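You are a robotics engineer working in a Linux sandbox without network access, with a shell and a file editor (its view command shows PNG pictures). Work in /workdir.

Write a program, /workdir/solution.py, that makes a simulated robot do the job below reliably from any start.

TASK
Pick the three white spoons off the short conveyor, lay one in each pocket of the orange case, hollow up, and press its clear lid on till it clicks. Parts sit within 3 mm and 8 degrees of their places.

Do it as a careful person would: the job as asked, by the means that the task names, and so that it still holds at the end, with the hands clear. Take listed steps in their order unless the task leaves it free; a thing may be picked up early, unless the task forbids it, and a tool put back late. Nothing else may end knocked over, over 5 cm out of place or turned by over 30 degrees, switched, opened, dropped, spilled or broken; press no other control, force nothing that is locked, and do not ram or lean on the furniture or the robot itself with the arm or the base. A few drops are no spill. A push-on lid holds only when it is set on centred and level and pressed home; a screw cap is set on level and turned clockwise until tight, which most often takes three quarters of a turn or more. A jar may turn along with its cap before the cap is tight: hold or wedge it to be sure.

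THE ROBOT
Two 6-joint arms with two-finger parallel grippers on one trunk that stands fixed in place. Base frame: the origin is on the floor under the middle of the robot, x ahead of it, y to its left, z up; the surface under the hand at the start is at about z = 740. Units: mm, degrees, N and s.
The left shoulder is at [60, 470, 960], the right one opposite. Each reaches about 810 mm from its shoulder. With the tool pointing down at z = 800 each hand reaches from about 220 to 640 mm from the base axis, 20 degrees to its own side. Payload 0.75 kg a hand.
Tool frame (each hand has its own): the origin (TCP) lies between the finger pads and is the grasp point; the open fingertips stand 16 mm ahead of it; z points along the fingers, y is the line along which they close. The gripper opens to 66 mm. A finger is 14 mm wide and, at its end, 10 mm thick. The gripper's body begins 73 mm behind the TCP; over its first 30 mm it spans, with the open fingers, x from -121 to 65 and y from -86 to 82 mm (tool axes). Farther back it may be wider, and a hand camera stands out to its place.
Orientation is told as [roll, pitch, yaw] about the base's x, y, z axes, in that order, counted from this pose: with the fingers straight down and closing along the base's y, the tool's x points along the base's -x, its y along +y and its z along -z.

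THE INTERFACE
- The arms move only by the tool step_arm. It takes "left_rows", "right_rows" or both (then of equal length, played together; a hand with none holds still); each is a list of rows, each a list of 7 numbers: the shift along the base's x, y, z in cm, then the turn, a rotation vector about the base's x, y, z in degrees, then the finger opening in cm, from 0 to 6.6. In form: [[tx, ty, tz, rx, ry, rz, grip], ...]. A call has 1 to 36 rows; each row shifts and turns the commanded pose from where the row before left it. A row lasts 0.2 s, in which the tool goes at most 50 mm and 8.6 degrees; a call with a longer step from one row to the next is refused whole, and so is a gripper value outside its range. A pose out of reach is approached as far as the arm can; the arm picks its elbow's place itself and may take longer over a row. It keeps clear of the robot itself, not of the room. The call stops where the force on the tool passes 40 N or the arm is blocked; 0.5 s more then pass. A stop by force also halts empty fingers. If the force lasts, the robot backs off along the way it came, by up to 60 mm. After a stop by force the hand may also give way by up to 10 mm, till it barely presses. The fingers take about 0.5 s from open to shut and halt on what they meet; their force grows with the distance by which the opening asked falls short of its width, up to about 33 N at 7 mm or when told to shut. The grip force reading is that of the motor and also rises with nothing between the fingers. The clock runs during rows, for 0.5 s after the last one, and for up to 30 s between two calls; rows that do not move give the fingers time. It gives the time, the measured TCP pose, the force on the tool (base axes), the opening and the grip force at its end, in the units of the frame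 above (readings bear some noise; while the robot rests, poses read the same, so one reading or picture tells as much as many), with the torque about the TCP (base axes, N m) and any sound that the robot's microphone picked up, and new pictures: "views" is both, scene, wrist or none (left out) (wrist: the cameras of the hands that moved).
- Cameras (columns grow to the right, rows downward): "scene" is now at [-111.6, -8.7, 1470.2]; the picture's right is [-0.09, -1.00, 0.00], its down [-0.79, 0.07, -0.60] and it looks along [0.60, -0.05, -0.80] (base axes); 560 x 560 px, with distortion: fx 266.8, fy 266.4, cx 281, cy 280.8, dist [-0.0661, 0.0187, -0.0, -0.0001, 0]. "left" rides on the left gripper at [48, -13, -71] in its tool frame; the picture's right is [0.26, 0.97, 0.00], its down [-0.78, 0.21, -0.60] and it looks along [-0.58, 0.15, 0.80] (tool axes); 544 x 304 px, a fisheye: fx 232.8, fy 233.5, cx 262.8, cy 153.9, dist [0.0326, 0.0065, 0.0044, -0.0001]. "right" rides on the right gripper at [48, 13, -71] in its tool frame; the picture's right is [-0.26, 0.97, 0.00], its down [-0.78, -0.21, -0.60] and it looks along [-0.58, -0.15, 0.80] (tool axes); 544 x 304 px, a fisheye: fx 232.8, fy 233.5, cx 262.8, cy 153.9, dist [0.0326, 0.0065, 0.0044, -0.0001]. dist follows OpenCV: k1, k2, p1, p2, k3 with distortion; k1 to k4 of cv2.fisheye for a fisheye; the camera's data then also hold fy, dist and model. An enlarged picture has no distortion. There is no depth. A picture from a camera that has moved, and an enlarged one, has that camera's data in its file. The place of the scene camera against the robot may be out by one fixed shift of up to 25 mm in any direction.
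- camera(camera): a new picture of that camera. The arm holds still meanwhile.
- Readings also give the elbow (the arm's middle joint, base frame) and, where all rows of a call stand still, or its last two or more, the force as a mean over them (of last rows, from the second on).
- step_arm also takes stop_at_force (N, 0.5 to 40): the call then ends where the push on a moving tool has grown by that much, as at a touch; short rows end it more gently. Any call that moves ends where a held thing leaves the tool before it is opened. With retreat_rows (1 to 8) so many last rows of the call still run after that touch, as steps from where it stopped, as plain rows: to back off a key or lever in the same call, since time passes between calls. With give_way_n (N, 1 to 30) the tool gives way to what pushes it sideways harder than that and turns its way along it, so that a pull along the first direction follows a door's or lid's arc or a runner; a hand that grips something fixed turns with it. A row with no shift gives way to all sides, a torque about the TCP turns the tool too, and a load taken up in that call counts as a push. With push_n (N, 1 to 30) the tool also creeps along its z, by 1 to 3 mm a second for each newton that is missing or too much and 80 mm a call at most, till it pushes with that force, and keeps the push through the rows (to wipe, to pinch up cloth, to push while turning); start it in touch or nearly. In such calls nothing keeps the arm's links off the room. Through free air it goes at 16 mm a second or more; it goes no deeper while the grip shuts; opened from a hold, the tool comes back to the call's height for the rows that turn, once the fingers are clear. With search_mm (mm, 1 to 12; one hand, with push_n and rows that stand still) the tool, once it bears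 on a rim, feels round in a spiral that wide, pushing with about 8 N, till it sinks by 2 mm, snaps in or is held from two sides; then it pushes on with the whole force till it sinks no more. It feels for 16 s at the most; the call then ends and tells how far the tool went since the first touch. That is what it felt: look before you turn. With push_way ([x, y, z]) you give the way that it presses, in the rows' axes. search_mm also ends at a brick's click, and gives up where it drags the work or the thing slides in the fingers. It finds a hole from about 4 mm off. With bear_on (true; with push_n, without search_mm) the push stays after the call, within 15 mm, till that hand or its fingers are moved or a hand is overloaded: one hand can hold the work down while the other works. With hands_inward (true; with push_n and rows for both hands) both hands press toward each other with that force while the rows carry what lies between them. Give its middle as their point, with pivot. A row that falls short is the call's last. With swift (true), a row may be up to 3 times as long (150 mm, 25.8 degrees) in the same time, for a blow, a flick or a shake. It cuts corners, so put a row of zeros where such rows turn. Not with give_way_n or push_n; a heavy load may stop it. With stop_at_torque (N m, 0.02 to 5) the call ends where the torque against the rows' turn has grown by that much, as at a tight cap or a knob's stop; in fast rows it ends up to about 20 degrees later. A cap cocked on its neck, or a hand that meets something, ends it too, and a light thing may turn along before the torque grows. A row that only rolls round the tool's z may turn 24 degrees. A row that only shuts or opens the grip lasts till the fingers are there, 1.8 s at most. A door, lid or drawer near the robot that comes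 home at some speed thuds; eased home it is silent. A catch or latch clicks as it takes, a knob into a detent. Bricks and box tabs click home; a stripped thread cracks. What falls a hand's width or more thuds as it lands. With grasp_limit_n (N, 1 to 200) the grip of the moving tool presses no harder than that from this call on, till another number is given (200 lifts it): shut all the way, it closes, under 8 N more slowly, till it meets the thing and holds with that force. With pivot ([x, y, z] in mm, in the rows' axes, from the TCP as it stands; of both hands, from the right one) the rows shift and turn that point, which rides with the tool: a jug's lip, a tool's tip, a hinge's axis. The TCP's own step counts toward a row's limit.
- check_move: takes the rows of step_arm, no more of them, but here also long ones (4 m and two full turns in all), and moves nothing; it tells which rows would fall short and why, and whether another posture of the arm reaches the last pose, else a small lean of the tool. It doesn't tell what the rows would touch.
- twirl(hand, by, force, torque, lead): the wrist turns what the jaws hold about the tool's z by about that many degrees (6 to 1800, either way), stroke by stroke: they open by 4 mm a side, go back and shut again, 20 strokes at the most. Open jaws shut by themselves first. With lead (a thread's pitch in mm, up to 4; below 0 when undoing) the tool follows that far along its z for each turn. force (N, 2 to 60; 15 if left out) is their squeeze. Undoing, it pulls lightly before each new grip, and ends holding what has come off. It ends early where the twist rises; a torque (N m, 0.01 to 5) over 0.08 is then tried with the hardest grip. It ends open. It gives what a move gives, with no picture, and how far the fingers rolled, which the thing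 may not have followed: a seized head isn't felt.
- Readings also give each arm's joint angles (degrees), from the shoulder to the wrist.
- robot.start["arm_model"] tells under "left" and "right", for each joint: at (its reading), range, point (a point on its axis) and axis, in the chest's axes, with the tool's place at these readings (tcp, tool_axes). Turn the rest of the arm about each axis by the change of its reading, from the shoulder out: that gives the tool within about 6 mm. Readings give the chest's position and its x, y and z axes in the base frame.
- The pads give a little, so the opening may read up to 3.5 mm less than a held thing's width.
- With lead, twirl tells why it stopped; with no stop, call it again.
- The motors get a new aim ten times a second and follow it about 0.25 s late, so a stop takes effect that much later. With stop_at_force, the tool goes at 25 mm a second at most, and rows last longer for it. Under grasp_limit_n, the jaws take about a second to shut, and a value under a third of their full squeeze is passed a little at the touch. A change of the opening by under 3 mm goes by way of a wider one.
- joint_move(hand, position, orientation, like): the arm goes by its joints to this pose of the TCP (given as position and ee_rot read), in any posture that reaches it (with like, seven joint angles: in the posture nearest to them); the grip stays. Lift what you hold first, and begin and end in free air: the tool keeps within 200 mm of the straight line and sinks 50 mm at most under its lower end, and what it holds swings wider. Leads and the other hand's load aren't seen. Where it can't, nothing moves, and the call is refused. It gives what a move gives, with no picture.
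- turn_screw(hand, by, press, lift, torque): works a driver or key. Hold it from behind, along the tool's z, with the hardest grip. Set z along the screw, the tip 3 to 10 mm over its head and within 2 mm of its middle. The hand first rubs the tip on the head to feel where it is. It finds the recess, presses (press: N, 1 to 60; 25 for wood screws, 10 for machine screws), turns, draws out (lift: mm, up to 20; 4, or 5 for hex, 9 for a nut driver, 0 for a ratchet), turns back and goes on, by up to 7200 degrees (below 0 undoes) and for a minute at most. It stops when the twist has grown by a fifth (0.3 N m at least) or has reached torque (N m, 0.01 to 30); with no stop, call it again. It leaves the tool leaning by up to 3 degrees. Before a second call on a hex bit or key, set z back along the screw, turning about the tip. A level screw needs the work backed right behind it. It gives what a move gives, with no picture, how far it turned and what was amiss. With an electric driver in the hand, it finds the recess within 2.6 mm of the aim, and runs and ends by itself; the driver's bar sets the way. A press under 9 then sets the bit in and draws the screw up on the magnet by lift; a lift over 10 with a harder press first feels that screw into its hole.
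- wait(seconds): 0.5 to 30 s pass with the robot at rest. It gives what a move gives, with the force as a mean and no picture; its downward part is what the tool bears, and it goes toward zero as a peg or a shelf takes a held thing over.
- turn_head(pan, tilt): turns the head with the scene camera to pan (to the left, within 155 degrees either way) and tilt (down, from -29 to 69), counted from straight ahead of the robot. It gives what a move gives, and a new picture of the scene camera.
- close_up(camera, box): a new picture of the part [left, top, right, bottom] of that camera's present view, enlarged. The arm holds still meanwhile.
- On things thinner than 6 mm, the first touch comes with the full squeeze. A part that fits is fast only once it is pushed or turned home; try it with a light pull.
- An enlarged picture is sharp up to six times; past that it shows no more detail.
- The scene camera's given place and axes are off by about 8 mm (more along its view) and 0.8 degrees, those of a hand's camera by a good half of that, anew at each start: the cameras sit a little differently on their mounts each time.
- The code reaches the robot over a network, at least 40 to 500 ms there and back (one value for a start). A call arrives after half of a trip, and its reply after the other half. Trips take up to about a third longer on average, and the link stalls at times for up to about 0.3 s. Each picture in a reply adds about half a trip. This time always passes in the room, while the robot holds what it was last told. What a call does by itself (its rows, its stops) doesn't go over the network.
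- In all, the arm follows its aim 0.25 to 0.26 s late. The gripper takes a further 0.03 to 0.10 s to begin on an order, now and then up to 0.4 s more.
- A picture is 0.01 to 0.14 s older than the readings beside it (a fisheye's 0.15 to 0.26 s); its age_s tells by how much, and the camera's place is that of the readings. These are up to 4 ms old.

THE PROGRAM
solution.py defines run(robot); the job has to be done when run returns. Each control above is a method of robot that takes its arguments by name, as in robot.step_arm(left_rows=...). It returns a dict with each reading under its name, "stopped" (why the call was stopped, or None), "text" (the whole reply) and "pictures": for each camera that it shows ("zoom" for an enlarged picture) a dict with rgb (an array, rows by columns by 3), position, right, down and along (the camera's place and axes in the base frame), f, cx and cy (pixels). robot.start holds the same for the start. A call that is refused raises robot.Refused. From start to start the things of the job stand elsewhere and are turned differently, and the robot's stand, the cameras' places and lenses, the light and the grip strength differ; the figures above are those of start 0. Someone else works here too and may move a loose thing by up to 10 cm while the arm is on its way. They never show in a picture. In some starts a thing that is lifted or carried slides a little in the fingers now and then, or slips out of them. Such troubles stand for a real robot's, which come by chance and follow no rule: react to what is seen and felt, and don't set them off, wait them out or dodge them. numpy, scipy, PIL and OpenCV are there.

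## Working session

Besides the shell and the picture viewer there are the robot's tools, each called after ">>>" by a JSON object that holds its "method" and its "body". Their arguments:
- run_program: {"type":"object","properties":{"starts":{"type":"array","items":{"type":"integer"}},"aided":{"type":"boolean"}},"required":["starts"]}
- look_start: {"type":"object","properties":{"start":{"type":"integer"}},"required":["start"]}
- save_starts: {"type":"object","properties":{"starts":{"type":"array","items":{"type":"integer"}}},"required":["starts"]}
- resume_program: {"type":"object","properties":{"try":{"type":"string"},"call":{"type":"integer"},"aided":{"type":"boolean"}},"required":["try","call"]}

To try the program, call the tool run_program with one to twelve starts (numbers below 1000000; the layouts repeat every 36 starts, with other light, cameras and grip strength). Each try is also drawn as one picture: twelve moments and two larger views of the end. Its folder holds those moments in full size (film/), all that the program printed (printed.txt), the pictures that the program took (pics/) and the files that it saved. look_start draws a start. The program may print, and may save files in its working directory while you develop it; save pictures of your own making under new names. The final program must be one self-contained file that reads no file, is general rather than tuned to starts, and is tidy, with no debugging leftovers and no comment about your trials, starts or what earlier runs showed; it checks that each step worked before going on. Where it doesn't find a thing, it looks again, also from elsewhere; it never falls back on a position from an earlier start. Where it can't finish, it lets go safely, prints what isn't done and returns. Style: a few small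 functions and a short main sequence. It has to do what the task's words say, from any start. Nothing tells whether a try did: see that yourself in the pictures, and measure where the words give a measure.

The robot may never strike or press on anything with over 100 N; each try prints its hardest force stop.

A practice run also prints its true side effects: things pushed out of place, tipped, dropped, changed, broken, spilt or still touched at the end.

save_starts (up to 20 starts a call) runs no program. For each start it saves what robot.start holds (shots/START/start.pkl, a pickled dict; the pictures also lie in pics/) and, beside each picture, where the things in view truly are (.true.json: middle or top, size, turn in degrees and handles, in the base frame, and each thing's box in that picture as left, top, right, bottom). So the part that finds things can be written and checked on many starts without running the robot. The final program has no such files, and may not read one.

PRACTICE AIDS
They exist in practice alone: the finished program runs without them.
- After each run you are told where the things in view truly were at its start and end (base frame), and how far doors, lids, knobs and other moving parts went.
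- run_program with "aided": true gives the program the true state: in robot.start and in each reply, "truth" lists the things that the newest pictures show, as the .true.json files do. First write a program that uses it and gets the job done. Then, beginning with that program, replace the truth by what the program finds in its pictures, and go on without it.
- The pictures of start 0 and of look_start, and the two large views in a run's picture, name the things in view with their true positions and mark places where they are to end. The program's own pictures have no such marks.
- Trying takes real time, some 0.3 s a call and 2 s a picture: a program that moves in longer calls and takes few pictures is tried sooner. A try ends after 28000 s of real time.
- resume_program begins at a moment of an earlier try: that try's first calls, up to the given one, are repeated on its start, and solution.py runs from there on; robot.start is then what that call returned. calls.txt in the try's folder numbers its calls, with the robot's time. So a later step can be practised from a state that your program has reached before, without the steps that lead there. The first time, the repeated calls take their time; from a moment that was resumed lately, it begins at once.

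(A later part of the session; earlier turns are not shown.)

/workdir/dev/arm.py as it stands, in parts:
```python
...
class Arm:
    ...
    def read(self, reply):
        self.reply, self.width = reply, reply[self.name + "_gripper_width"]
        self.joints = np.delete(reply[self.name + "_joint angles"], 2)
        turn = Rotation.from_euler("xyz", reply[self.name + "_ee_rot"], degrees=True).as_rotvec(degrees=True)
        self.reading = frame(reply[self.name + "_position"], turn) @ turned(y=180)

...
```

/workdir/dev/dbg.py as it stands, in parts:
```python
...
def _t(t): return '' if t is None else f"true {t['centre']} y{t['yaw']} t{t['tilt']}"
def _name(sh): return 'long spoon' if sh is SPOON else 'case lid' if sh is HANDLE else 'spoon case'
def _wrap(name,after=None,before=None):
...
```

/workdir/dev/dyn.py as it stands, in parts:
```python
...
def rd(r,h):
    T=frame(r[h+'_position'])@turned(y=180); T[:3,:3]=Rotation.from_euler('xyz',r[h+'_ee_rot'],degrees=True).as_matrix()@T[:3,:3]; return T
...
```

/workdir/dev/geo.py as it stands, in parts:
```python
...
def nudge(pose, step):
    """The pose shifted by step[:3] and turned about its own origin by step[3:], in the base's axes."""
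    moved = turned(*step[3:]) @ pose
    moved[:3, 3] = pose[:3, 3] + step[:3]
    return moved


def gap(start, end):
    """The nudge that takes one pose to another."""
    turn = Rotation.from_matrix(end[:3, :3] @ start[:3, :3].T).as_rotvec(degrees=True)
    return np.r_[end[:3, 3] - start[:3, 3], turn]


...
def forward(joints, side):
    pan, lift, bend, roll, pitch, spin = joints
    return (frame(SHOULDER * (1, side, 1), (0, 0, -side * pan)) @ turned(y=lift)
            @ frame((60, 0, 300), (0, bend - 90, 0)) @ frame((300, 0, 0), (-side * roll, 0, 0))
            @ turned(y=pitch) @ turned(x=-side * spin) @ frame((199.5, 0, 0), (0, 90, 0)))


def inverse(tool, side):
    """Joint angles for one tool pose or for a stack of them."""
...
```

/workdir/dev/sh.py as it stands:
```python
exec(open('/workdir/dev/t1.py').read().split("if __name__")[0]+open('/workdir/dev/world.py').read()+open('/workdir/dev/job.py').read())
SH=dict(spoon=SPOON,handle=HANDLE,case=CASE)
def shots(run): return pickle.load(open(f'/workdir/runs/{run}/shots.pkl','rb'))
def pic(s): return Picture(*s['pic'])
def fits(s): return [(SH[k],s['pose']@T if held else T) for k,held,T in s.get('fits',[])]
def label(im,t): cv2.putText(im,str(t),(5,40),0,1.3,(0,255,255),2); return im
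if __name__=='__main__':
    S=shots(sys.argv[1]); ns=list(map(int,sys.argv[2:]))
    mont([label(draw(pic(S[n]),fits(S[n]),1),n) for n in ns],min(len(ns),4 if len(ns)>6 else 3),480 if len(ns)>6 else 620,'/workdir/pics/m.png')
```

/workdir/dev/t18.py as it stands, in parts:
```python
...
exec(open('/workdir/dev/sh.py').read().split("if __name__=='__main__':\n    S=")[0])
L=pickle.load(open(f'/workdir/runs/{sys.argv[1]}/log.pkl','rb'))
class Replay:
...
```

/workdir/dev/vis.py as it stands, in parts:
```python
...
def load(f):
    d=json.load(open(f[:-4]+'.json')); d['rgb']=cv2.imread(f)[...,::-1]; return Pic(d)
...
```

```bash
cd /workdir/dev && cat > rel.py <<'EOF'
"""spoons relative to their pockets over a run: rel.py RUN [from]"""
import pickle,sys,numpy as np
L=pickle.load(open(f'/workdir/runs/{sys.argv[1]}/log.pkl','rb')); last=None
for i,(k,kw,r) in enumerate(L):
    tr=r.get('truth',[]); c=[t for t in tr if t['name']=='spoon case']
    if not c or i<int(sys.argv[2] if len(sys.argv)>2 else 0): continue
    c=c[0]; a=np.radians(c['yaw']); R=np.array([[np.cos(a),np.sin(a)],[-np.sin(a),np.cos(a)]]); o=[]
    for t in tr:
        if t['name']=='long spoon' and t['centre'][2]<764:
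            d=R@np.subtract(t['centre'],c['centre'])[:2]
            if abs(d[1])<15: k_=round(d[0]/60); o.append((k_,f"{k_}: side {d[0]-60*k_:+.1f} along {d[1]:+.1f} z{t['centre'][2]:.0f} y{(t['yaw']-c['yaw']-90+180)%360-180:.0f} t{t['tilt']}"))
    s=f"{c['centre']} {c['yaw']} t{c['tilt']} | "+' | '.join(x for _,x in sorted(o))
    if s!=last and o: print(i,s)
    last=s
EOF
python3 rel.py 023_start47; python3 rel.py 023_start36; cat ../runs/023_start47/printed.txt | cut -c1-200 | grep -v "^      settle" | head -80
```

```text
60 [342.0, 88.0, 750.0] -84.0 t0 | 0: side +2.9 along -1.3 z760 y-1 t4
61 [342.0, 87.0, 750.0] -84.0 t0 | 0: side +1.9 along -1.2 z758 y-2 t0
78 [342.0, 87.0, 750.0] -84.0 t0 | 0: side +5.0 along -0.5 z759 y-9 t7
86 [341.0, 87.0, 750.0] -84.0 t0 | 0: side +3.1 along +0.7 z759 y0 t6
87 [341.0, 87.0, 750.0] -84.0 t0 | 0: side +2.1 along +0.8 z758 y-2 t0
114 [341.0, 87.0, 750.0] -84.0 t0 | 0: side +2.0 along -0.2 z758 y-2 t0 | 1: side -0.8 along -1.2 z763 y0 t0
115 [341.0, 87.0, 750.0] -84.0 t0 | 0: side +2.0 along -0.2 z758 y-2 t0 | 1: side +1.4 along +0.6 z760 y1 t1
116 [341.0, 87.0, 750.0] -84.0 t0 | 0: side +2.0 along -0.2 z758 y-2 t0 | 1: side +2.4 along +0.5 z758 y-1 t0
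158 [341.0, 87.0, 750.0] -84.0 t0 | -1: side +1.7 along +0.1 z760 y0 t1 | 0: side +2.0 along -0.2 z758 y-2 t0 | 1: side +2.4 along +0.5 z758 y-1 t0
159 [341.0, 87.0, 750.0] -84.0 t0 | -1: side +1.7 along +0.1 z758 y-1 t0 | 0: side +2.0 along -0.2 z758 y-2 t0 | 1: side +2.4 along +0.5 z758 y-1 t0
208 [340.0, 86.0, 750.0] -84.0 t0 | -1: side +2.7 along -0.0 z758 y0 t0 | 0: side +3.0 along -0.3 z758 y-1 t0 | 1: side +2.4 along +0.5 z758 y0 t0
209 [340.0, 86.0, 750.0] -84.0 t0 | -1: side +1.7 along +0.1 z758 y0 t0 | 0: side +2.0 along -0.2 z758 y-2 t0 | 1: side +2.4 along +0.5 z758 y0 t0
210 [336.0, 92.0, 750.0] -84.0 t0 | -1: side +2.8 along +1.0 z758 y-1 t0 | 0: side +3.1 along +0.7 z758 y-2 t0 | 1: side +2.4 along +0.5 z758 y-1 t0
211 [331.0, 97.0, 750.0] -84.0 t0 | -1: side +1.7 along +0.1 z758 y-1 t0 | 0: side +2.1 along +0.8 z758 y-2 t0 | 1: side +2.4 along +0.5 z758 y0 t0
212 [320.0, 95.0, 750.0] -83.0 t0 | -1: side +1.7 along +1.1 z758 y0 t0 | 0: side +2.1 along +0.7 z758 y-1 t0 | 1: side +2.6 along +1.4 z758 y0 t0
245 [319.0, 98.0, 751.0] -83.0 t0 | -1: side +1.7 along +1.1 z758 y-1 t0 | 0: side +3.1 along +0.6 z758 y-2 t0 | 1: side +2.6 along +1.4 z758 y-1 t0
246 [317.0, 99.0, 751.0] -83.0 t0 | -1: side +1.8 along +2.1 z758 y-1 t0 | 0: side +3.1 along +0.6 z758 y-2 t0 | 1: side +2.6 along +1.4 z758 y-1 t0
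247 [316.0, 103.0, 750.0] -83.0 t0 | -1: side +0.7 along +1.2 z758 y-1 t0 | 0: side +2.1 along +0.7 z758 y-2 t0 | 1: side +2.6 along +1.4 z758 y-1 t0
248 [316.0, 115.0, 750.0] -83.0 t0 | -1: side +0.8 along +2.2 z758 y-2 t0 | 0: side +2.1 along +0.7 z758 y-2 t0 | 1: side +2.6 along +1.4 z758 y-1 t0
249 [315.0, 113.0, 750.0] -83.0 t0 | -1: side +0.8 along +2.2 z758 y-2 t0 | 0: side +2.1 along +0.7 z758 y-2 t0 | 1: side +2.6 along +1.4 z758 y-1 t0
250 [312.0, 112.0, 750.0] -83.0 t0 | -1: side +1.0 along +3.2 z758 y-2 t0 | 0: side +2.2 along +1.7 z758 y-1 t0 | 1: side +1.8 along +2.5 z758 y0 t0
251 [309.0, 109.0, 750.0] -83.0 t0 | -1: side +0.8 along +2.2 z758 y-1 t0 | 0: side +2.2 along +1.7 z758 y-1 t0 | 1: side +2.8 along +2.4 z758 y0 t0
68 [393.0, 67.0, 750.0] 105.0 t0 | 1: side -0.3 along +2.6 z762 y0 t1
69 [393.0, 67.0, 750.0] 105.0 t0 | 1: side -0.3 along +2.6 z758 y0 t0
82 [392.0, 67.0, 750.0] 105.0 t0 | 1: side -0.3 along +2.6 z758 y0 t0
86 [392.0, 67.0, 750.0] 105.0 t0 | 1: side +0.4 along +1.4 z758 y-2 t0
96 [392.0, 67.0, 750.0] 105.0 t0 | 1: side +0.7 along +2.4 z761 y0 t0
97 [392.0, 67.0, 750.0] 105.0 t0 | 1: side +0.4 along +1.4 z758 y1 t0
124 [392.0, 67.0, 750.0] 105.0 t0 | -1: side -0.7 along -2.4 z760 y0 t9 | 1: side +0.4 along +1.4 z758 y1 t0
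125 [392.0, 67.0, 750.0] 105.0 t0 | -1: side -0.7 along -2.4 z760 y0 t8 | 1: side +0.4 along +1.4 z758 y1 t0
153 [392.0, 67.0, 750.0] 105.0 t0 | -1: side -0.7 along -2.4 z760 y0 t8 | 0: side -0.4 along +2.2 z760 y1 t2 | 1: side +0.4 along +1.4 z758 y1 t0
154 [392.0, 67.0, 750.0] 105.0 t0 | -1: side -0.7 along -2.4 z760 y0 t8 | 0: side -0.4 along +2.2 z758 y2 t0 | 1: side +0.4 along +1.4 z758 y1 t0
170 [392.0, 67.0, 750.0] 105.0 t0 | -1: side -0.7 along -2.4 z760 y0 t8 | 0: side +0.5 along +1.9 z758 y1 t0 | 1: side +0.4 along +1.4 z758 y1 t0
171 [392.0, 67.0, 750.0] 105.0 t0 | -1: side -0.7 along -2.4 z760 y0 t8 | 1: side +0.4 along +1.4 z758 y1 t0
179 [392.0, 67.0, 750.0] 105.0 t0 | -1: side -0.7 along -2.4 z760 y0 t8 | 0: side +1.0 along +3.9 z761 y0 t1 | 1: side +0.4 along +1.4 z758 y1 t0
180 [392.0, 67.0, 750.0] 105.0 t0 | -1: side -0.7 along -2.4 z760 y0 t8 | 0: side +0.8 along +2.9 z760 y0 t1 | 1: side +0.4 along +1.4 z758 y1 t0
181 [392.0, 67.0, 750.0] 105.0 t0 | -1: side -0.7 along -2.4 z760 y0 t8 | 0: side +1.5 along +1.7 z758 y0 t0 | 1: side +0.4 along +1.4 z758 y1 t0
208 [392.0, 67.0, 750.0] 105.0 t0 | -1: side -1.1 along -0.2 z758 y0 t0 | 0: side +1.7 along +2.6 z758 y0 t0 | 1: side +0.4 along +1.4 z758 y1 t0
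209 [389.0, 66.0, 750.0] 106.0 t0 | -1: side -1.4 along -0.1 z758 y0 t0 | 0: side +0.6 along +1.9 z758 y-1 t0 | 1: side -0.5 along +0.6 z758 y1 t0
210 [392.0, 76.0, 750.0] 105.0 t0 | -1: side -1.8 along +1.0 z758 y0 t0 | 0: side +0.5 along +1.9 z758 y-1 t0 | 1: side +0.4 along +1.4 z758 y0 t0
211 [391.0, 75.0, 750.0] 104.0 t0 | -1: side -1.8 along -0.0 z758 y1 t0 | 0: side +0.5 along +1.9 z758 y0 t0 | 1: side +0.4 along +2.5 z758 y1 t0
212 [387.0, 73.0, 750.0] 105.0 t0 | -1: side -1.1 along -0.2 z758 y0 t0 | 0: side +1.2 along +0.7 z758 y-1 t0 | 1: side +1.1 along +0.2 z758 y1 t0
213 [383.0, 69.0, 750.0] 104.0 t0 | -1: side -1.1 along -1.3 z758 y1 t0 | 0: side +1.2 along +0.7 z758 y0 t0 | 1: side +0.9 along +0.3 z758 y1 t0
calibrated 35 [array([-0.7, -0.3,  0.2,  1.2, -1.4, -2.4]), array([-1.8, -0.6,  0.3,  4.1, -0. ,  0.9])] [array([ 0.3,  0.8, -1.6,  0. ,  0.3, -0.3]), array([-1.1, -3.8,  2.1,  0.2, -0.2, -0. ])]
survey 37 88.0 case (348.4 89.1 740.0 y-83.7 r0.0 p0.1) lid (383.1 -132.6 740.0 y68.0 r-0.0 p-0.0) [(475, 222, 810), (459, 13, 810), (488, -100, 810)] set()
plan 37 spoon left from (475.0 221.9 810.0 y-84.8 r0.0 p0.0) lean -0 roll 0 to 0
    39 FAILED spot long spoon expected (475.0 221.9 810.0 y-84.8 r0.0 p0.0) last (489.0 -109.4 810.0 y93.7 r-0.0 p-0.0) 0.37 true [503.0, 159.0, 814.0] y-79.0 t0
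Starting the step again: a thing is no longer where it was
survey 42 105.4 case (348.4 89.1 740.0 y-83.7 r0.0 p0.0) lid (383.0 -132.6 740.0 y68.1 r-0.0 p-0.0) [(505, 160, 810), (459, 13, 810), (488, -100, 810)] set()
plan 42 spoon left from (505.2 159.5 810.0 y-78.9 r0.0 p0.0) lean 10 roll 0 to 1
    44 long spoon (507.6 160.2 811.1 y-78.6 r-0.1 p0.3) d [2.4 0.7 1.1 0.3] 0.69 true [503.0, 159.0, 814.0] y-79.0 t0
    46 long spoon (507.9 160.0 811.1 y-78.8 r-0.3 p0.5) d [ 0.3 -0.2  0.  -0.2] 0.77 true [503.0, 159.0, 814.0] y-79.0 t0
    gripped 49 32.9 8.6
    53 held long spoon [ 0.1 -0.2 -1.4 -1.8  3.7  3.3] 0.76 true [329.0, 84.0, 866.0] y2.0 t4
    53 spoon case (348.6 88.7 739.8 y-83.6 r0.0 p0.0) d [ 0.3 -0.5 -0.2  0. ] 0.71 true [342.0, 88.0, 750.0] y-84.0 t0
    55 held long spoon [ 0.2  0.1 -0.1 -1.5  0.4  0. ] 0.80 true [339.0, 90.0, 783.0] y5.0 t4
    55 spoon case (348.3 88.2 738.4 y-83.6 r0.0 p0.0) d [-0.3 -0.5 -1.4  0.1] 0.80 true [342.0, 88.0, 750.0] y-84.0 t0
    63 spoon case (348.4 87.7 739.2 y-83.6 r0.0 p0.0) d [ 0.1 -0.5  0.8 -0. ] 0.72 true [342.0, 87.0, 750.0] y-84.0 t0
    63 long spoon (348.2 85.0 754.1 y3.9 r-0.2 p0.1) d [-0.2 -2.7  0.9 -2.5] 0.75 true [341.0, 85.0, 758.0] y4.0 t0
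Starting the step again: the spoon has not gone down into its pocket
survey 68 152.0 case (348.3 88.8 740.0 y-83.7 r0.0 p0.1) lid (383.1 -132.6 740.0 y68.0 r-0.0 p-0.0) [(459, 13, 810), (488, -100, 810), (347, 86, 754)] set()
plan 68 spoon left from (347.1 86.2 754.0 y3.7 r0.0 p-0.0) lean 10 roll 0 to 1
    71 long spoon (347.7 85.1 754.6 y4.0 r-0.1 p-0.0) d [ 0.6 -1.1  0.5  0.2] 0.68 true [341.0, 85.0, 758.0] y4.0 t0
    73 long spoon (348.6 85.2 754.2 y4.0 r-0.2 p0.0) d [ 0.8  0.1 -0.3 -0. ] 0.68 true [341.0, 85.0, 758.0] y4.0 t0
    gripped 78 32.5 7.1
    81 held long spoon [ 1.4 -0.3 -1.  -1.6  3.7  4.7] 0.71 true [327.0, 82.0, 860.0] y-1.0 t7
    81 spoon case (348.2 88.1 739.7 y-83.6 r0.0 p0.1) d [-0.  -0.7 -0.3  0.1] 0.74 true [341.0, 87.0, 750.0] y-84.0 t0
    83 held long spoon [ 0.  -0.2 -0.4 -1.3 -1.3  0.9] 0.68 true [338.0, 90.0, 783.0] y5.0 t7
    83 spoon case (348.4 87.6 738.8 y-83.6 r0.0 p0.1) d [ 0.1 -0.5 -1.   0. ] 0.77 true [341.0, 87.0, 750.0] y-84.0 t0
    89 spoon case (348.1 87.7 739.4 y-83.6 r0.0 p0.1) d [-0.3  0.1  0.6 -0.1] 0.70 true [341.0, 87.0, 750.0] y-84.0 t0
    89 long spoon (348.6 85.5 754.3 y4.6 r-0.2 p0.1) d [ 0.5 -2.2  0.9 -1.8] 0.68 true [342.0, 85.0, 758.0] y4.0 t0
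survey 93 194.2 case (348.0 88.5 740.0 y-83.6 r0.0 p0.0) lid (383.1 -132.6 740.0 y68.1 r-0.0 p-0.0) [(459, 13, 810), (488, -100, 810)] {1}
plan 93 spoon left from (458.7 12.9 810.0 y108.7 r0.0 p0.0) lean 10 roll 0 to 1
    95 long spoon (460.2 11.7 810.7 y108.5 r0.0 p-0.2) d [ 1.5 -1.1  0.7 -0.2] 0.57 true [454.0, 10.0, 814.0] y108.0 t0
    97 long spoon (460.5 11.5 810.7 y108.2 r0.1 p-0.4) d [ 0.3 -0.3 -0.  -0.3] 0.60 true [454.0, 10.0, 814.0] y108.0 t0
    gripped 103 33.1 7.0
    106 held long spoon [-1.1 -0.4 -0.   0.2 -0.5 -3.6] 0.51 true [367.0, 28.0, 862.0] y10.0 t3
    106 spoon case (347.6 88.4 741.2 y-84.0 r0.0 p0.0) d [-0.4 -0.1  1.2 -0.3] 0.75 true [341.0, 87.0, 750.0] y-84.0 t0
    108 held long spoon [ 0.1 -0.   0.  -0.   0.7 -0.3] 0.85 true [343.0, 27.0, 789.0] y6.0 t1
    108 spoon case (348.4 89.1 739.8 y-83.7 r0.0 p0.0) d [ 0.9  0.7 -1.4  0.3] 0.66 true [341.0, 87.0, 750.0] y-84.0 t0
    118 spoon case (348.2 89.0 740.4 y-83.8 r0.0 p0.0) d [-0.2 -0.1  0.6 -0.1] 0.62 true [341.0, 87.0, 750.0] y-84.0 t0
    118 long spoon (355.2 27.5 755.2 y5.7 r0.1 p-0.0) d [ 0.5 -1.9  0.8 -0.5] 0.92 true [348.0, 25.0, 758.0] y5.0 t0
survey 122 238.3 case (347.7 88.5 740.0 y-83.8 r0.0 p0.0) lid (383.1 -132.6 740.0 y68.0 r-0.0 p-0.0) [(488, -100, 810)] {1, 2}
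plan 122 spoon right from (488.3 -99.8 810.0 y-85.5 r-0.0 p0.0) lean 10 roll 0 to (308.8 -65.0 740.0 y-90.0 r0.0 p0.0)
    124 long spoon (486.6 -103.7 811.9 y-85.1 r-0.1 p-0.2) d [-1.7 -3.8  2.   0.3] 0.78 true [484.0, -104.0, 814.0] y-85.0 t0
    126 long spoon (487.0 -103.9 811.2 y-85.1 r-0.2 p-0.5) d [ 0.3 -0.2 -0.8  0. ] 0.92 true [484.0, -104.0, 814.0] y-85.0 t0
    gripped 131 32.9 8.8
survey 142 274.8 case (347.8 88.5 739.9 y-83.8 r0.0 p0.0) lid (383.1 -132.6 740.0 y68.0 r-0.0 p-0.0) [(311, -64, 740)] {1, 2}
plan 142 spoon left from (311.2 -64.4 740.0 y-90.9 r-0.0 p0.0) lean 10 roll 0 to 0
    144 long spoon (310.2 -66.2 741.1 y-90.6 r-0.0 p-0.0) d [-1.  -1.8  1.1  0.3] 0.72 true [304.0, -67.0, 744.0] y-91.0 t0
    146 long spoon (311.9 -68.1 739.4 y-90.6 r-0.2 p0.3) d [ 1.7 -1.9 -1.8 -0. ] 0.73 true [304.0, -67.0, 744.0] y-91.0 t0
    gripped 149 32.9 7.3
    153 held long spoon [-3.7  0.2 -1.9 -0.5  1.1 -0.8] 0.79 true [313.0, 138.0, 869.0] y7.0 t2
    153 spoon case (347.7 88.2 740.4 y-83.7 r0.0 p0.0) d [-0.1 -0.3  0.5  0.1] 0.73 true [341.0, 87.0, 750.0] y-84.0 t0
    155 held long spoon [ 0.1 -0.1  0.2 -0.3 -0.   0.1] 0.80 true [333.0, 150.0, 782.0] y5.0 t1
    155 spoon case (348.3 88.0 739.5 y-83.5 r0.0 p0.0) d [ 0.6 -0.2 -0.9  0.2] 0.66 true [341.0, 87.0, 750.0] y-84.0 t0
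    161 spoon case (348.0 87.7 740.0 y-83.4 r0.0 p0.0) d [-0.2 -0.3  0.4  0.1] 0.65 true [341.0, 87.0, 750.0] y-84.0 t0
    161 long spoon (341.6 145.2 754.3 y5.9 r-0.2 p0.1) d [ 0.5 -2.1  0.4 -0.7] 0.70 true [335.0, 145.0, 758.0] y5.0 t0
survey 166 323.8 case (347.8 88.5 739.9 y-83.8 r0.0 p0.1) lid (383.1 -132.6 740.0 y68.0 r-0.0 p-0.0) [] {0, 1, 2}
plan 166 lid right from (383.1 -132.6 740.0 y68.0 r-0.0 p-0.0) lean 20 roll 0 to 1
    168 case lid (378.4 -134.5 740.6 y67.8 r-0.2 p-0.0) d [-4.7 -1.8  0.6 -0.2] 0.85 true [375.0, -136.0, 757.0] y-112.0 t0
    170 case lid (379.7 -134.9 739.9 y67.7 r-0.2 p0.1) d [ 1.3 -0.4 -0.7 -0.1] 0.90 true [375.0, -136.0, 757.0] y-112.0 t0
    gripped 175 15.2 32.9
    178 held case lid [-6.1 -0.   8.2  0.   0.  -0. ] 0.91 true [349.0, 45.0, 865.0] y-85.0 t1
    178 FAILED confirm spoon case expected (347.8 88.5 739.9 y-83.8 r0.0 p0.1) last (345.9 90.3 737.2 y-83.7 r0.0 p0.1) 0.42 true [341.0, 87.0, 750.0] y-84.0 t0
Starting the step again: a thing does not look as expected
survey 189 367.8 case (347.8 88.5 739.9 y-83.8 r0.0 p0.0) lid (334.5 -130.8 740.0 y68.2 r-0.0 p-0.0) [] {0, 1, 2}
plan 189 lid right from (334.5 -130.8 740.0 y68.2 r-0.0 p-0.0) lean 20 roll 0 to 1
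    191 case lid (329.9 -132.5 740.6 y67.6 r-0.4 p-0.0) d [-4.6 -1.7  0.6 -0.6] 0.85 true [327.0, -134.0, 757.0] y-113.0 t0
    193 case lid (331.2 -132.5 740.1 y67.4 r-0.5 p0.1) d [ 1.2 -0.1 -0.5 -0.1] 0.90 true [327.0, -134.0, 757.0] y-113.0 t0
    gripped 197 15.1 33.2
    200 held case lid [-4.9 -0.   5.3  0.   0.  -0. ] 0.91 true [349.0, 47.0, 869.0] y-84.0 t1
    200 spoon case (346.0 90.4 737.6 y-83.7 r0.0 p0.0) d [-1.8  1.9 -2.3  0.1] 0.45 true [341.0, 87.0, 750.0] y-84.0 t0
    202 held case lid [-0.1 -0.1  0.3  0.   0.  -0. ] 0.91 true [339.0, 88.0, 830.0] y-84.0 t1
    202 spoon case (346.9 89.5 737.8 y-83.7 r0.0 p0.0) d [ 0.9 -0.9  0.2 -0. ] 0.57 true [341.0, 87.0, 750.0] y-84.0 t0
    hooked 211 [1. 1.] [-3.4  8.2  7.5  1.  -0.2 -0.6] [8.8, 7.3, 5.4] true [331.0, 97.0, 750.0] y-84.0 t0 lid [ 5.  1. 24.] 0.0 t4
    214 held case lid [-1.4  0.   3.5  0.   0.  -0. ] 0.78 true [347.0, 55.0, 878.0] y-84.0 t2
    214 FAILED confirm spoon case expected (346.9 89.5 737.8 y-83.7 r0.0 p0.0) last (345.2 88.3 737.9 y-84.4 r0.0 p0.0) 0.04 true [320.0, 95.0, 750.0] y-83.0 t0
Starting the step again: a thing does not look as expected
survey 224 428.1 case (327.0 96.0 739.8 y-82.4 r-0.0 p0.0) lid (337.0 -126.5 740.0 y67.9 r-0.0 p-0.0) [] {0, 1, 2}
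plan 224 lid right from (337.0 -126.5 740.0 y67.9 r-0.0 p-0.0) lean 20 roll 0 to 1
    226 case lid (332.6 -128.2 740.6 y67.4 r-0.3 p-0.0) d [-4.4 -1.7  0.7 -0.6] 0.85 true [329.0, -130.0, 757.0] y-113.0 t0
    228 case lid (333.6 -128.5 740.0 y67.3 r-0.4 p0.1) d [ 1.  -0.3 -0.6 -0.1] 0.90 true [329.0, -130.0, 757.0] y-113.0 t0
```

```bash
cd /workdir/dev && cat dyn.py; cat > k1.py <<'EOF'
"""wind-up against the force reading"""
exec(open('/workdir/dev/sh.py').read().split("if __name__=='__main__':\n    S=")[0])
def jac(q,side):
    T=forward(q,side); return np.array([gap(T,forward(q+d,side)) for d in np.eye(6)*.01]).T*100   # mm/deg, deg/deg
def series(run,h):
    L=pickle.load(open(f'/workdir/runs/{run}/log.pkl','rb')); side=1 if h=='left' else -1
    cmd=rd(L[0][2],h); o=[]; seg=0
    for i,(k,kw,r) in enumerate(L):
        if k!='step_arm': continue
        rows=np.array(kw.get(h+'_rows',np.zeros((0,7))))
        for w in rows: cmd=nudge(cmd,w[:6]*[10,10,10,1,1,1])
        if len(rows) and (r['stopped'] or 'push_n' in kw): cmd=rd(r,h); seg+=1
        q=np.delete(r[h+'_joint angles'],2); T=rd(r,h); J=jac(q,side)
        W=np.r_[np.array(r[h+'_ft_force'])/1000,np.radians(r[h+'_wrist_torque'])]
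        tau=J.T@W*57.3
        o.append(dict(i=i,seg=seg,own=len(rows)>0,q=inverse(T,side),qc=inverse(cmd,side),tau=tau,T=T,cmd=cmd,t=r['time_s'],n=len(rows),move=abs(rows[:,:6]).sum() if len(rows) else 0,F=r[h+'_ft_force'],grip=rows[-1,6] if len(rows) else None))
    return o
if __name__=='__main__':
    D={(r,h):series(r,h) for r in ('023_start36','023_start47','023_start44','023_start52') for h in('left','right')}
    pickle.dump(D,open('/tmp/D.pkl','wb'))
    for key,o in D.items():
        o=[s for s in o if s['own'] and s['seg']==0]
        w=np.array([s['qc']-s['q'] for s in o]); tau=np.array([s['tau'] for s in o]); out=[]
        for j in range(6):
            A=np.c_[tau[:,j],np.ones(len(o))]; c=np.linalg.lstsq(A,w[:,j],rcond=None)[0]; out.append(f'{c[0]:.2f} {c[1]:.2f} sd{w[:,j].std():.2f} res{(A@c-w[:,j]).std():.2f}')
        print(key,len(o),' | '.join(out))
EOF
python3 k1.py
```

```text
import sys,pickle
from core import *
np.set_printoptions(suppress=True,precision=2,linewidth=220)
def rd(r,h):
    T=frame(r[h+'_position'])@turned(y=180); T[:3,:3]=Rotation.from_euler('xyz',r[h+'_ee_rot'],degrees=True).as_matrix()@T[:3,:3]; return T
def jac(q,side):
    T=forward(q,side); return np.array([gap(T,forward(q+e*.01,side))*100*[.18/np.pi,.18/np.pi,.18/np.pi,1,1,1] for e in np.eye(6)]).T
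def series(run,h):
    L=pickle.load(open(f'/workdir/runs/{run}/log.pkl','rb')); side=1 if h=='left' else -1
    C=frame(L[0][2][h+'_position'])@turned(y=180); out=[]
    for i,(k,kw,r) in enumerate(L):
        if k=='step_arm' and h+'_rows' in kw:
            cs=[]
            for row in kw[h+'_rows']: C=nudge(C,np.array(row[:6])*[10,10,10,1,1,1]); cs.append(inverse(C,side))
            if r['stopped']: break
        elif k=='wait': cs=[]
        else: continue
        q=inverse(rd(r,h),side); tau=jac(q,side).T@np.r_[r[h+'_ft_force'],r[h+'_wrist_torque']]
        out.append(dict(i=i,t=r['time_s'],c=inverse(C,side),q=q,tau=tau,cs=cs))
    return out
if __name__=='__main__':
    S=series(sys.argv[1],sys.argv[2])
    for a,b in zip(S,S[1:]): print(b['i'],b['t'],'dc',b['c']-a['c'],'dq',b['q']-a['q'],'lag',b['c']-b['q'],'tau',b['tau'])
('023_start36', 'left') 98 0.13 0.43 sd0.35 res0.35 | -0.43 -0.50 sd0.93 res0.80 | -0.10 0.86 sd0.98 res0.96 | -0.66 -1.14 sd1.20 res1.19 | -0.16 -2.59 sd1.06 res1.04 | 1.50 1.29 sd1.21 res1.20
('023_start36', 'right') 50 -0.12 0.21 sd0.41 res0.40 | -0.09 -1.12 sd1.05 res1.04 | -0.14 0.74 sd1.37 res1.34 | -0.83 -0.48 sd1.14 res1.13 | -0.05 -1.46 sd1.43 res1.43 | -0.02 0.56 sd1.01 res1.01
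('023_start47', 'left') 87 -0.31 0.10 sd0.34 res0.32 | -0.51 -0.50 sd0.97 res0.84 | 0.02 0.94 sd1.13 res1.13 | -2.66 -0.21 sd1.20 res1.14 | -0.37 -2.09 sd1.42 res1.33 | -0.28 0.23 sd1.15 res1.15
('023_start47', 'right') 90 -0.35 -0.37 sd0.45 res0.40 | -0.31 -0.05 sd0.91 res0.71 | -0.12 -0.25 sd0.87 res0.84 | -2.88 2.67 sd2.19 res2.14 | -0.04 -0.88 sd0.80 res0.80 | 0.32 -2.74 sd2.46 res2.46
('023_start44', 'left') 94 -0.09 -0.11 sd0.37 res0.37 | -0.33 0.27 sd0.78 res0.66 | -0.29 -0.71 sd1.22 res1.10 | -0.36 -0.28 sd0.87 res0.87 | 0.15 -0.46 sd1.34 res1.33 | -1.08 0.11 sd0.81 res0.81
('023_start44', 'right') 53 0.20 0.02 sd0.39 res0.37 | -0.27 -0.85 sd1.26 res1.21 | -0.10 1.02 sd1.77 res1.76 | -2.48 -0.10 sd1.63 res1.55 | -0.16 -2.20 sd1.79 res1.77 | 0.95 0.26 sd1.56 res1.56
('023_start52', 'left') 31 -0.09 0.17 sd0.34 res0.34 | -0.42 0.14 sd0.73 res0.61 | -0.13 -0.28 sd1.06 res1.04 | -0.75 -0.45 sd1.12 res1.11 | -0.20 -0.22 sd1.21 res1.19 | 0.90 0.27 sd1.10 res1.10
('023_start52', 'right') 40 -0.01 0.03 sd0.35 res0.34 | -0.03 -0.16 sd1.16 res1.16 | -0.29 0.22 sd2.16 res2.09 | 0.77 -0.66 sd1.28 res1.27 | 0.06 -1.06 sd1.98 res1.98 | -2.85 0.62 sd1.28 res1.27
```

```bash
cd /workdir/dev && cat > k2.py <<'EOF'
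exec(open('/workdir/dev/k1.py').read().split("if __name__=='__main__':\n    D=")[0])
D=pickle.load(open('/tmp/D.pkl','rb'))
X=[];Y=[]
for key,o in D.items():
    o=[s for s in o if s['own']]
    for a,b in zip(o,o[1:]):
        if a['seg']==b['seg'] and norm(gap(a['T'],b['T']))<25:
            X.append(b['tau']-a['tau']); Y.append(b['qc']-a['qc']-b['q']+a['q'])
X=np.array(X);Y=np.array(Y); print(len(X))
for j in range(6):
    c=X[:,j]@Y[:,j]/(X[:,j]@X[:,j]); print(j,round(c,3),'sd',Y[:,j].std().round(3),X[:,j].std().round(3),'res',(Y[:,j]-c*X[:,j]).std().round(3))
o=[s for s in D['023_start47','left'] if s['own']]
for a,b in zip(o,o[1:]):
    if 54<=b['i']<=63 or 107<=b['i']<=118 or 154<b['i']<162: print(b['i'],b['t'],b['n'],b['grip'],'dc',b['qc']-a['qc'],'dq',b['q']-a['q'],'tau',b['tau'],'dx',gap(a['T'],b['T'])[:3])
EOF
python3 k2.py
```

```text
271
0 -0.128 sd 0.24 0.588 res 0.229
1 -0.181 sd 0.648 1.645 res 0.575
2 -0.122 sd 0.512 2.136 res 0.441
3 0.112 sd 0.277 0.206 res 0.276
4 -0.034 sd 0.378 1.472 res 0.374
5 -2.612 sd 0.413 0.08 res 0.355
54 133.1 9 0.0 dc [ -4.13  10.06   2.06   4.36 -11.09  -0.61] dq [ -3.35   8.22   2.95   3.75 -11.47  -0.22] tau [-0.17 -1.11 -0.24 -0.11  0.31  0.03] dx [ 11.1   5.6 -83.4]
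56 134.6 3 0.0 dc [-0.17  2.98 -2.53  0.28  0.89  0.01] dq [-0.26  2.75 -1.39  0.48  0.29 -0.22] tau [0.2  0.05 1.81 0.14 1.3  0.02] dx [  0.5   0.9 -16.9]
57 135.6 2 0.0 dc [ 0.68  0.75 -1.68 -0.18  0.97  0.76] dq [ 0.02  0.89 -2.05  0.09  0.95  0.02] tau [-0.3   0.49  2.46 -0.07  1.55 -0.09] dx [ 4.  -6.1  1.2]
58 136.6 2 0.0 dc [ 0.21 -1.34  0.52 -0.26  0.07  0.43] dq [ 0.12 -0.04  0.08 -0.32  0.25  0.62] tau [ 0.02 -0.09 -2.1  -0.11 -1.39 -0.02] dx [-0.6  0.9  0.2]
59 137.5 2 0.0 dc [ 0.1  -0.08  0.19  0.06 -0.24 -0.4 ] dq [ 0.16  0.01 -0.1   0.01  0.4  -0.07] tau [-0.43  1.13  0.38 -0.12 -0.21  0.04] dx [-1.4 -0.1  0.4]
60 138.6 2 0.0 dc [-0.02  2.13  0.38 -0.12 -1.55  0.46] dq [ 0.01  0.73  0.4  -0.1  -1.54  0.13] tau [-0.6  -0.82 -0.07 -0.25  0.33  0.01] dx [ 0.  -0.5 -7.9]
61 139.8 2 4.4 dc [0. 0. 0. 0. 0. 0.] dq [ 0.04  0.01  0.04  0.02 -0.47 -0.06] tau [-0.25 -1.17 -0.78 -0.27 -0.06 -0.09] dx [ 0.3 -1.4 -0.3]
62 141.2 4 4.4 dc [-0.   -5.09 -0.95  0.54  4.55 -1.16] dq [ 0.01 -3.53 -0.35  0.46  4.37 -0.68] tau [-0.06  1.54  0.64  0.05 -0.16  0.07] dx [-1.4  2.  31.1]
107 221.0 8 0.0 dc [  2.57   1.39  14.67  -1.5  -16.5   -4.14] dq [  2.85  -0.71  15.27  -1.54 -16.43  -3.66] tau [-0.46 -1.42 -0.85  0.02 -0.04  0.11] dx [-24.9  -1.2 -72.4]
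109 222.5 3 0.0 dc [-0.63  2.22 -0.44 -0.34 -2.24 -0.53] dq [-0.28  2.27  0.16 -0.05 -2.79 -1.27] tau [ 0.45 -1.18 -1.17  0.25 -0.44 -0.09] dx [  3.8   0.1 -22.8]
110 223.5 2 0.0 dc [ 0.45 -1.34 -0.15 -0.28  0.4   0.96] dq [ 0.   -0.01 -0.03 -0.58  0.68  1.06] tau [-0.39  1.45  0.06 -0.16 -0.69 -0.07] dx [0.1 2.9 0.3]
111 224.4 2 0.0 dc [ 0.05 -0.1  -0.11  0.21 -0.34 -0.49] dq [-0.02 -0.01 -0.23  0.17 -0.   -0.04] tau [-0.27  2.02  1.26 -0.25  0.11  0.05] dx [ 0.5 -1.3  1.2]
112 225.4 2 0.0 dc [ 0.07 -0.11  0.39  0.06 -0.27 -0.18] dq [ 0.04  0.01 -0.01  0.06 -0.46 -0.56] tau [-0.32 -0.79 -3.05 -0.01 -2.34  0.03] dx [ 0.5 -1.6 -0.2]
113 226.4 2 0.0 dc [ 0.03 -0.11  0.11 -0.    0.19  0.58] dq [-0.01 -0.1   0.09  0.24  0.03  0.01] tau [-0.42 -0.15 -2.77 -0.11 -2.48 -0.06] dx [-0.7 -0.2  0.6]
114 227.3 2 0.0 dc [ 0.04  1.97  0.25 -0.15 -0.96  0.12] dq [ 0.14  0.26  0.67 -0.32 -0.77  0.41] tau [-0.07  0.17  1.75 -0.18  1.43 -0.07] dx [-1.3  1.5 -5.8]
115 228.3 2 0.0 dc [-0.47  0.46 -0.73  0.12 -0.04 -0.47] dq [-0.03  0.67 -0.81  0.11 -0.02 -0.05] tau [-0.04 -1.57 -0.97  0.06 -0.1   0.05] dx [ 1.4 -2.  -2.6]
116 229.5 2 4.4 dc [0. 0. 0. 0. 0. 0.] dq [ 0.    0.07 -0.1  -0.    0.03  0.01] tau [ 0.21  0.29  1.2  -0.07  0.9  -0.01] dx [ 0.1 -0.2 -0.2]
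117 230.8 4 4.4 dc [ 0.   -4.34 -1.01 -0.18  4.14  0.95] dq [ 0.01 -2.96 -0.66 -0.09  4.07  0.68] tau [ 0.11  2.14  0.66 -0.02 -0.51 -0.05] dx [-1.2  1.2 31.9]
156 308.1 3 0.0 dc [ 0.61  2.24 -0.89 -0.77 -1.6   1.7 ] dq [-0.    1.98 -0.14 -0.55 -1.82  0.77] tau [-0.9  -0.06  1.79 -0.18  1.22 -0.06] dx [  1.2  -1.  -13.7]
157 309.0 2 0.0 dc [ 0.45  0.46 -0.81 -0.27  0.33  0.94] dq [ 0.35  0.57 -0.84 -0.21  0.04  1.16] tau [-0.25  0.48  2.12  0.11  1.13 -0.01] dx [ 1.  -4.7 -0.9]
158 310.0 2 0.0 dc [ 0.08  1.02  0.41 -0.39 -1.12  0.3 ] dq [ 0.09  1.14 -0.15 -0.26 -0.69  0.13] tau [-0.2  -0.79  0.16 -0.02  0.41 -0.01] dx [-0.4 -0.2 -7.8]
159 311.2 2 4.4 dc [0. 0. 0. 0. 0. 0.] dq [ 0.09  0.07  0.05 -0.05  0.23  0.24] tau [-0.46  0.3   1.94 -0.04  1.07 -0.07] dx [-1.1  0.8 -0.7]
160 312.6 4 4.4 dc [-0.01 -5.74 -0.93  1.36  5.09 -2.08] dq [-0.01 -4.34 -0.76  1.12  4.95 -1.7 ] tau [ 0.38  1.89  0.94  0.21 -0.13  0.02] dx [ 0.5 -0.6 34.6]
```

```bash
cd /workdir/dev && for s in 36 47 66 45 44 52; do echo == $s; grep -B3 -A1 -E "^    [0-9]+ long spoon \([0-9. -]+ 75[0-9]" ../runs/023_start$s/printed.txt | cut -c1-150 | grep -v -E "^--|survey|plan"; done
```

```text
== 36
      settle 67 3 [ 0.4  0.6 -0.8  0.   0.3  0. ] [-4.5, 5.0, 0.9]
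      settle 68 1 [-0.1 -1.1  1.9  0.1 -0.1 -0.1] [-0.7, 1.7, 2.0]
    71 spoon case (393.0 70.2 739.1 y105.7 r0.1 p0.0) d [-0.1 -0.4  0.8  0. ] 0.72 true [393.0, 67.0, 750.0] y105.0 t0
    71 long spoon (374.7 126.3 753.2 y-164.5 r0.1 p-0.2) d [-2.1 -1.6  0.1 -0.2] 0.92 true [375.0, 124.0, 758.0] y-165.0 t0
Starting the step again: the spoon has not gone down into its pocket
    78 long spoon (375.3 126.9 753.9 y-164.4 r0.0 p-0.1) d [-1.1 -0.1 -0.1 -0.3] 0.71 true [375.0, 124.0, 758.0] y-165.0 t0
    80 long spoon (374.9 126.8 752.8 y-164.6 r0.2 p-0.5) d [-0.4 -0.1 -1.1 -0.2] 0.92 true [375.0, 124.0, 758.0] y-165.0 t0
      settle 85 5 [-0.2  0.   0.2 -0.   0.  -0.1] [-1.3, 2.5, 2.1]
      settle 95 4 [ 0.3  0.3 -0.4 -0.1  0.1  0.1] [4.7, -6.7, -4.1]
      settle 96 1 [-0.5 -0.6  1.  -0.1  0.  -0.1] [0.9, 0.1, 2.9]
    99 spoon case (392.5 70.5 738.6 y105.8 r0.1 p0.0) d [-0.3 -0.   0.3  0.1] 0.79 true [392.0, 67.0, 750.0] y105.0 t0
    99 long spoon (375.3 127.4 753.1 y-163.6 r0.1 p-0.2) d [-0.9 -0.9  0.4  0.6] 0.87 true [375.0, 125.0, 758.0] y-164.0 t0
      settle 122 3 [ 0.2 -0.6  0.5 -0.2 -0.1 -0.1] [-4.3, -8.1, 2.5]
      settle 124 2 [-0.9 -0.3 -1.2  0.1  0.1 -0.2] [-3.6, -5.8, 4.3]
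    127 spoon case (394.1 69.6 739.6 y105.7 r0.1 p-0.0) d [ 0.1  0.   0.8 -0. ] 0.78 true [392.0, 67.0, 750.0] y105.0 t0
    127 long spoon (411.7 11.5 753.7 y-163.1 r-0.1 p-0.1) d [ 1.3 -0.4  0.1  1.2] 0.78 true [410.0, 9.0, 760.0] y-165.0 t8
      settle 151 3 [ 0.8  0.5 -0.7  0.3  0.  -0.1] [1.8, -2.3, -4.8]
      settle 153 2 [-0.3 -0.7 -0.4 -0.2 -0.1  0.1] [0.1, -0.2, 2.5]
    156 spoon case (393.5 70.5 738.6 y105.8 r0.1 p-0.0) d [ 0.1  0.3  0.1 -0.1] 0.76 true [392.0, 67.0, 750.0] y105.0 t0
    156 long spoon (391.2 69.5 753.2 y-163.2 r0.1 p-0.0) d [-2.3 -1.   0.5  1.1] 0.78 true [390.0, 66.0, 758.0] y-163.0 t0
Starting the step again: the spoon has not gone down into its pocket
    162 long spoon (390.5 69.6 753.8 y-162.9 r0.0 p-0.1) d [-1.1 -0.7 -0.3 -0.1] 0.78 true [390.0, 66.0, 758.0] y-163.0 t0
    164 long spoon (390.5 69.4 752.7 y-162.8 r0.1 p-0.5) d [-0.  -0.2 -1.1  0.1] 0.92 true [390.0, 66.0, 758.0] y-163.0 t0
      settle 169 5 [ 0.2  1.1 -0.7  0.2 -0.1 -0. ] [1.9, -3.3, -3.3]
      settle 178 3 [-0.1 -0.2  0.3 -0.  -0.2  0.1] [3.7, -7.7, -4.3]
      settle 180 2 [-0.6 -0.1 -0.  -0.1 -0.  -0.1] [-3.5, 3.6, 1.8]
    183 spoon case (392.5 70.2 738.7 y105.8 r0.0 p-0.0) d [ 0.1  0.1  0.4 -0. ] 0.82 true [392.0, 67.0, 750.0] y105.0 t0
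    183 long spoon (390.2 70.6 753.0 y-164.6 r0.2 p-0.2) d [-2.3  0.4  0.4 -0.4] 0.78 true [390.0, 68.0, 758.0] y-165.0 t0
== 47
      settle 59 4 [-0.1  0.1  0.6  0.3  0.1  0.1] [1.0, 0.1, -2.8]
      settle 60 1 [-0.  -0.4  1.2 -0.  -0.1 -0. ] [0.4, 1.5, 2.3]
    63 spoon case (348.4 87.7 739.2 y-83.6 r0.0 p0.0) d [ 0.1 -0.5  0.8 -0. ] 0.72 true [342.0, 87.0, 750.0] y-84.0 t0
    63 long spoon (348.2 85.0 754.1 y3.9 r-0.2 p0.1) d [-0.2 -2.7  0.9 -2.5] 0.75 true [341.0, 85.0, 758.0] y4.0 t0
Starting the step again: the spoon has not gone down into its pocket
    71 long spoon (347.7 85.1 754.6 y4.0 r-0.1 p-0.0) d [ 0.6 -1.1  0.5  0.2] 0.68 true [341.0, 85.0, 758.0] y4.0 t0
    73 long spoon (348.6 85.2 754.2 y4.0 r-0.2 p0.0) d [ 0.8  0.1 -0.3 -0. ] 0.68 true [341.0, 85.0, 758.0] y4.0 t0
      settle 77 4 [ 0.1 -0.3  0.1  0.3  0.   0. ] [-2.5, 6.4, 0.7]
      settle 85 2 [ 0.7  0.5 -0.3 -0.1  0.2 -0.1] [-3.0, 7.0, 1.4]
      settle 86 1 [-0.1 -0.1  1.1  0.1 -0.3  0.1] [-0.4, 2.0, 2.3]
    89 spoon case (348.1 87.7 739.4 y-83.6 r0.0 p0.1) d [-0.3  0.1  0.6 -0.1] 0.70 true [341.0, 87.0, 750.0] y-84.0 t0
    89 long spoon (348.6 85.5 754.3 y4.6 r-0.2 p0.1) d [ 0.5 -2.2  0.9 -1.8] 0.68 true [342.0, 85.0, 758.0] y4.0 t0
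      settle 113 5 [ 0.1 -0.6 -0.1 -0.3  0.1 -0.2] [7.2, -9.1, -3.8]
      settle 115 2 [ 0.3 -1.2  0.  -0.1 -0.1  0.1] [0.6, -0.9, 2.7]
    118 spoon case (348.2 89.0 740.4 y-83.8 r0.0 p0.0) d [-0.2 -0.1  0.6 -0.1] 0.62 true [341.0, 87.0, 750.0] y-84.0 t0
    118 long spoon (355.2 27.5 755.2 y5.7 r0.1 p-0.0) d [ 0.5 -1.9  0.8 -0.5] 0.92 true [348.0, 25.0, 758.0] y5.0 t0
      settle 157 2 [ 0.7 -0.  -0.7 -0.1 -0.   0.3] [-3.5, 4.9, 1.3]
      settle 158 1 [ 0.3 -0.2  0.   0.2  0.1  0. ] [-0.7, 1.5, 2.8]
    161 spoon case (348.0 87.7 740.0 y-83.4 r0.0 p0.0) d [-0.2 -0.3  0.4  0.1] 0.65 true [341.0, 87.0, 750.0] y-84.0 t0
    161 long spoon (341.6 145.2 754.3 y5.9 r-0.2 p0.1) d [ 0.5 -2.1  0.4 -0.7] 0.70 true [335.0, 145.0, 758.0] y5.0 t0
== 66
      settle 56 5 [-0.   0.4  0.3 -0.1  0.   0.1] [2.0, 3.2, -2.2]
      settle 58 2 [-0.5 -0.1 -0.3  0.1 -0.2 -0. ] [-3.2, -4.2, 1.7]
    61 spoon case (387.1 63.7 739.2 y98.1 r-0.1 p0.0) d [-0.7 -0.8  0.1 -0.3] 0.75 true [388.0, 61.0, 750.0] y98.0 t0
    61 long spoon (394.8 6.7 754.0 y-173.2 r-0.0 p-0.3) d [-0.7  2.3  0.9 -1.3] 0.81 true [396.0, 4.0, 758.0] y-173.0 t0
Starting the step again: the spoon has not gone down into its pocket
    69 long spoon (396.2 5.6 753.5 y-173.2 r0.0 p-0.0) d [ 1.  -1.3 -0.5 -0.3] 0.80 true [396.0, 4.0, 758.0] y-173.0 t0
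    71 long spoon (396.6 5.9 753.4 y-173.1 r0.2 p-0.1) d [ 0.3  0.3 -0.1  0.1] 0.92 true [396.0, 4.0, 758.0] y-173.0 t0
      settle 75 4 [ 0.8  0.4 -1.   0.3  0.   0.2] [-0.5, -0.5, -2.2]
      settle 83 2 [ 0.3  0.1 -1.  -0.   0.  -0.2] [-3.6, 3.9, 1.9]
      settle 84 1 [-0.  -0.1  1.6 -0.1  0.  -0.3] [-1.7, 4.1, 3.7]
    87 spoon case (389.0 62.7 739.5 y98.2 r-0.1 p0.0) d [-0.3 -0.6  0.7 -0.1] 0.82 true [388.0, 62.0, 750.0] y98.0 t0
    87 long spoon (391.2 60.9 753.6 y-173.0 r0.1 p-0.5) d [ 2.2 -1.8  0.1 -1.2] 0.72 true [390.0, 60.0, 760.0] y-172.0 t8
Starting the step again: the spoon has not gone down into its pocket
== 45
      settle 118 7 [-0.2  0.7 -1.4  0.   0.1 -0.1] [0.0, 0.8, 2.5]
      settle 119 1 [-0.7  0.8 -0.8 -0.  -0.  -0. ] [2.6, 0.1, 2.3]
    122 spoon case (337.5 340.6 739.4 y-99.5 r0.1 p0.0) d [ 0.6 -0.1  0.7 -0.1] 0.73 true [339.0, 348.0, 750.0] y-98.0 t0
    122 long spoon (326.2 279.4 753.8 y-11.5 r-0.2 p0.2) d [-1.3 -2.   0.4 -1.9] 0.76 true [329.0, 286.0, 758.0] y-10.0 t0
Starting the step again: the spoon has not gone down into its pocket
    129 long spoon (326.8 281.9 753.7 y-11.3 r0.0 p-0.1) d [ 1.9  1.1 -0.3 -0.3] 0.79 true [329.0, 286.0, 758.0] y-10.0 t0
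    131 long spoon (327.7 282.1 753.3 y-11.3 r0.3 p-0.2) d [ 0.9  0.2 -0.4  0. ] 0.80 true [329.0, 286.0, 758.0] y-10.0 t0
      settle 133 2 [-0.6  0.8 -0.3 -0.1  0.3 -0.2] [-4.7, 1.8, 1.7]
      settle 140 1 [-0.  -0.1 -0.8 -0.  -0.  -0.1] [0.5, -1.1, 3.2]
      settle 141 1 [ 0.5  0.8  0.4  0.3 -0.1  0.2] [0.9, -0.6, 2.7]
    144 spoon case (338.5 343.5 739.1 y-99.7 r0.1 p-0.0) d [-0.2 -0.   0.3 -0. ] 0.79 true [339.0, 348.0, 750.0] y-98.0 t0
    144 long spoon (329.2 285.4 753.4 y-9.7 r-0.1 p-0.2) d [ 0.8  1.   0.3 -0. ] 0.92 true [331.0, 290.0, 758.0] y-8.0 t0
== 44
      settle 66 3 [-0.2  0.4 -0.8  0.1  0.1  0. ] [1.0, -1.2, -2.7]
      settle 68 2 [-0.5 -0.1 -0.8 -0.   0.3  0.2] [-1.6, 1.3, 2.7]
    71 spoon case (370.6 94.3 739.7 y91.9 r-0.1 p0.1) d [ 0.   0.   0.5 -0. ] 0.74 true [366.0, 97.0, 750.0] y93.0 t0
    71 long spoon (370.6 153.0 753.5 y-179.3 r0.0 p-0.4) d [ 1.9 -1.2 -0.3 -1.2] 0.75 true [365.0, 156.0, 760.0] y-177.0 t8
      settle 94 5 [ 0.1  0.8  1.6 -0.1 -0.1 -0. ] [-1.5, -2.4, -2.3]
      settle 97 3 [-0.2 -1.5 -1.8 -0.4  0.  -0. ] [-5.3, -10.2, 1.9]
    100 spoon case (369.7 95.4 739.4 y92.5 r-0.0 p0.1) d [ 0.1  0.5  0.  -0. ] 0.75 true [366.0, 97.0, 750.0] y93.0 t0
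    100 long spoon (370.8 33.8 754.0 y-177.5 r-0.3 p-0.1) d [-1.5 -1.6  0.7  0. ] 0.74 true [367.0, 36.0, 758.0] y-178.0 t0
      settle 186 1 [-0.3 -0.3  0.4 -0.  -0.   0.1] [-1.2, 0.9, 2.6]
      settle 187 1 [-0.3 -0.2  1.3  0.1 -0.1  0.1] [-2.7, 3.2, 5.3]
    190 spoon case (369.2 95.0 738.5 y91.8 r-0.1 p0.1) d [-0.3 -0.1  0.1 -0.1] 0.67 true [366.0, 97.0, 750.0] y93.0 t0
    190 long spoon (367.2 94.9 757.8 y-178.0 r0.0 p-1.3) d [-2.  -0.1  5.3  0.2] 0.54 true [369.0, 97.0, 760.0] y-177.0 t8
Starting the step again: the spoon has not gone down into its pocket
== 52
      settle 61 4 [ 0.5  0.6 -0.9  0.1 -0.   0.3] [1.1, 0.5, -3.5]
      settle 62 1 [ 0.5 -0.6  1.3 -0.1 -0.   0.2] [-1.0, 1.2, 2.3]
    65 spoon case (356.3 82.9 740.2 y-90.7 r0.0 p-0.0) d [-0.2 -0.2 -0.1  0. ] 0.68 true [352.0, 81.0, 750.0] y-91.0 t0
    65 long spoon (357.3 142.4 754.9 y-0.5 r0.2 p-0.2) d [ 0.3 -0.4  0.7  0.2] 0.92 true [353.0, 140.0, 758.0] y0.0 t0
      settle 89 7 [ 0.   0.4  1.   0.1 -0.  -0.4] [-0.1, 1.6, -2.5]
      settle 91 2 [ 0.2  0.5 -0.2  0.2 -0.1  0.1] [-0.7, -1.2, 2.3]
    94 spoon case (355.9 78.7 739.7 y-90.8 r0.0 p0.0) d [ 0.5  0.   0.6 -0.1] 0.76 true [352.0, 81.0, 750.0] y-91.0 t0
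    94 long spoon (355.1 18.5 754.4 y-0.7 r-0.1 p-0.3) d [ 0.1 -0.2  0.7  0.1] 0.87 true [352.0, 21.0, 758.0] y0.0 t0
```

```bash
cd /workdir/dev && python3 sh.py 023_start47 55 63 108 118 155 161
```

```text
(no output)
```

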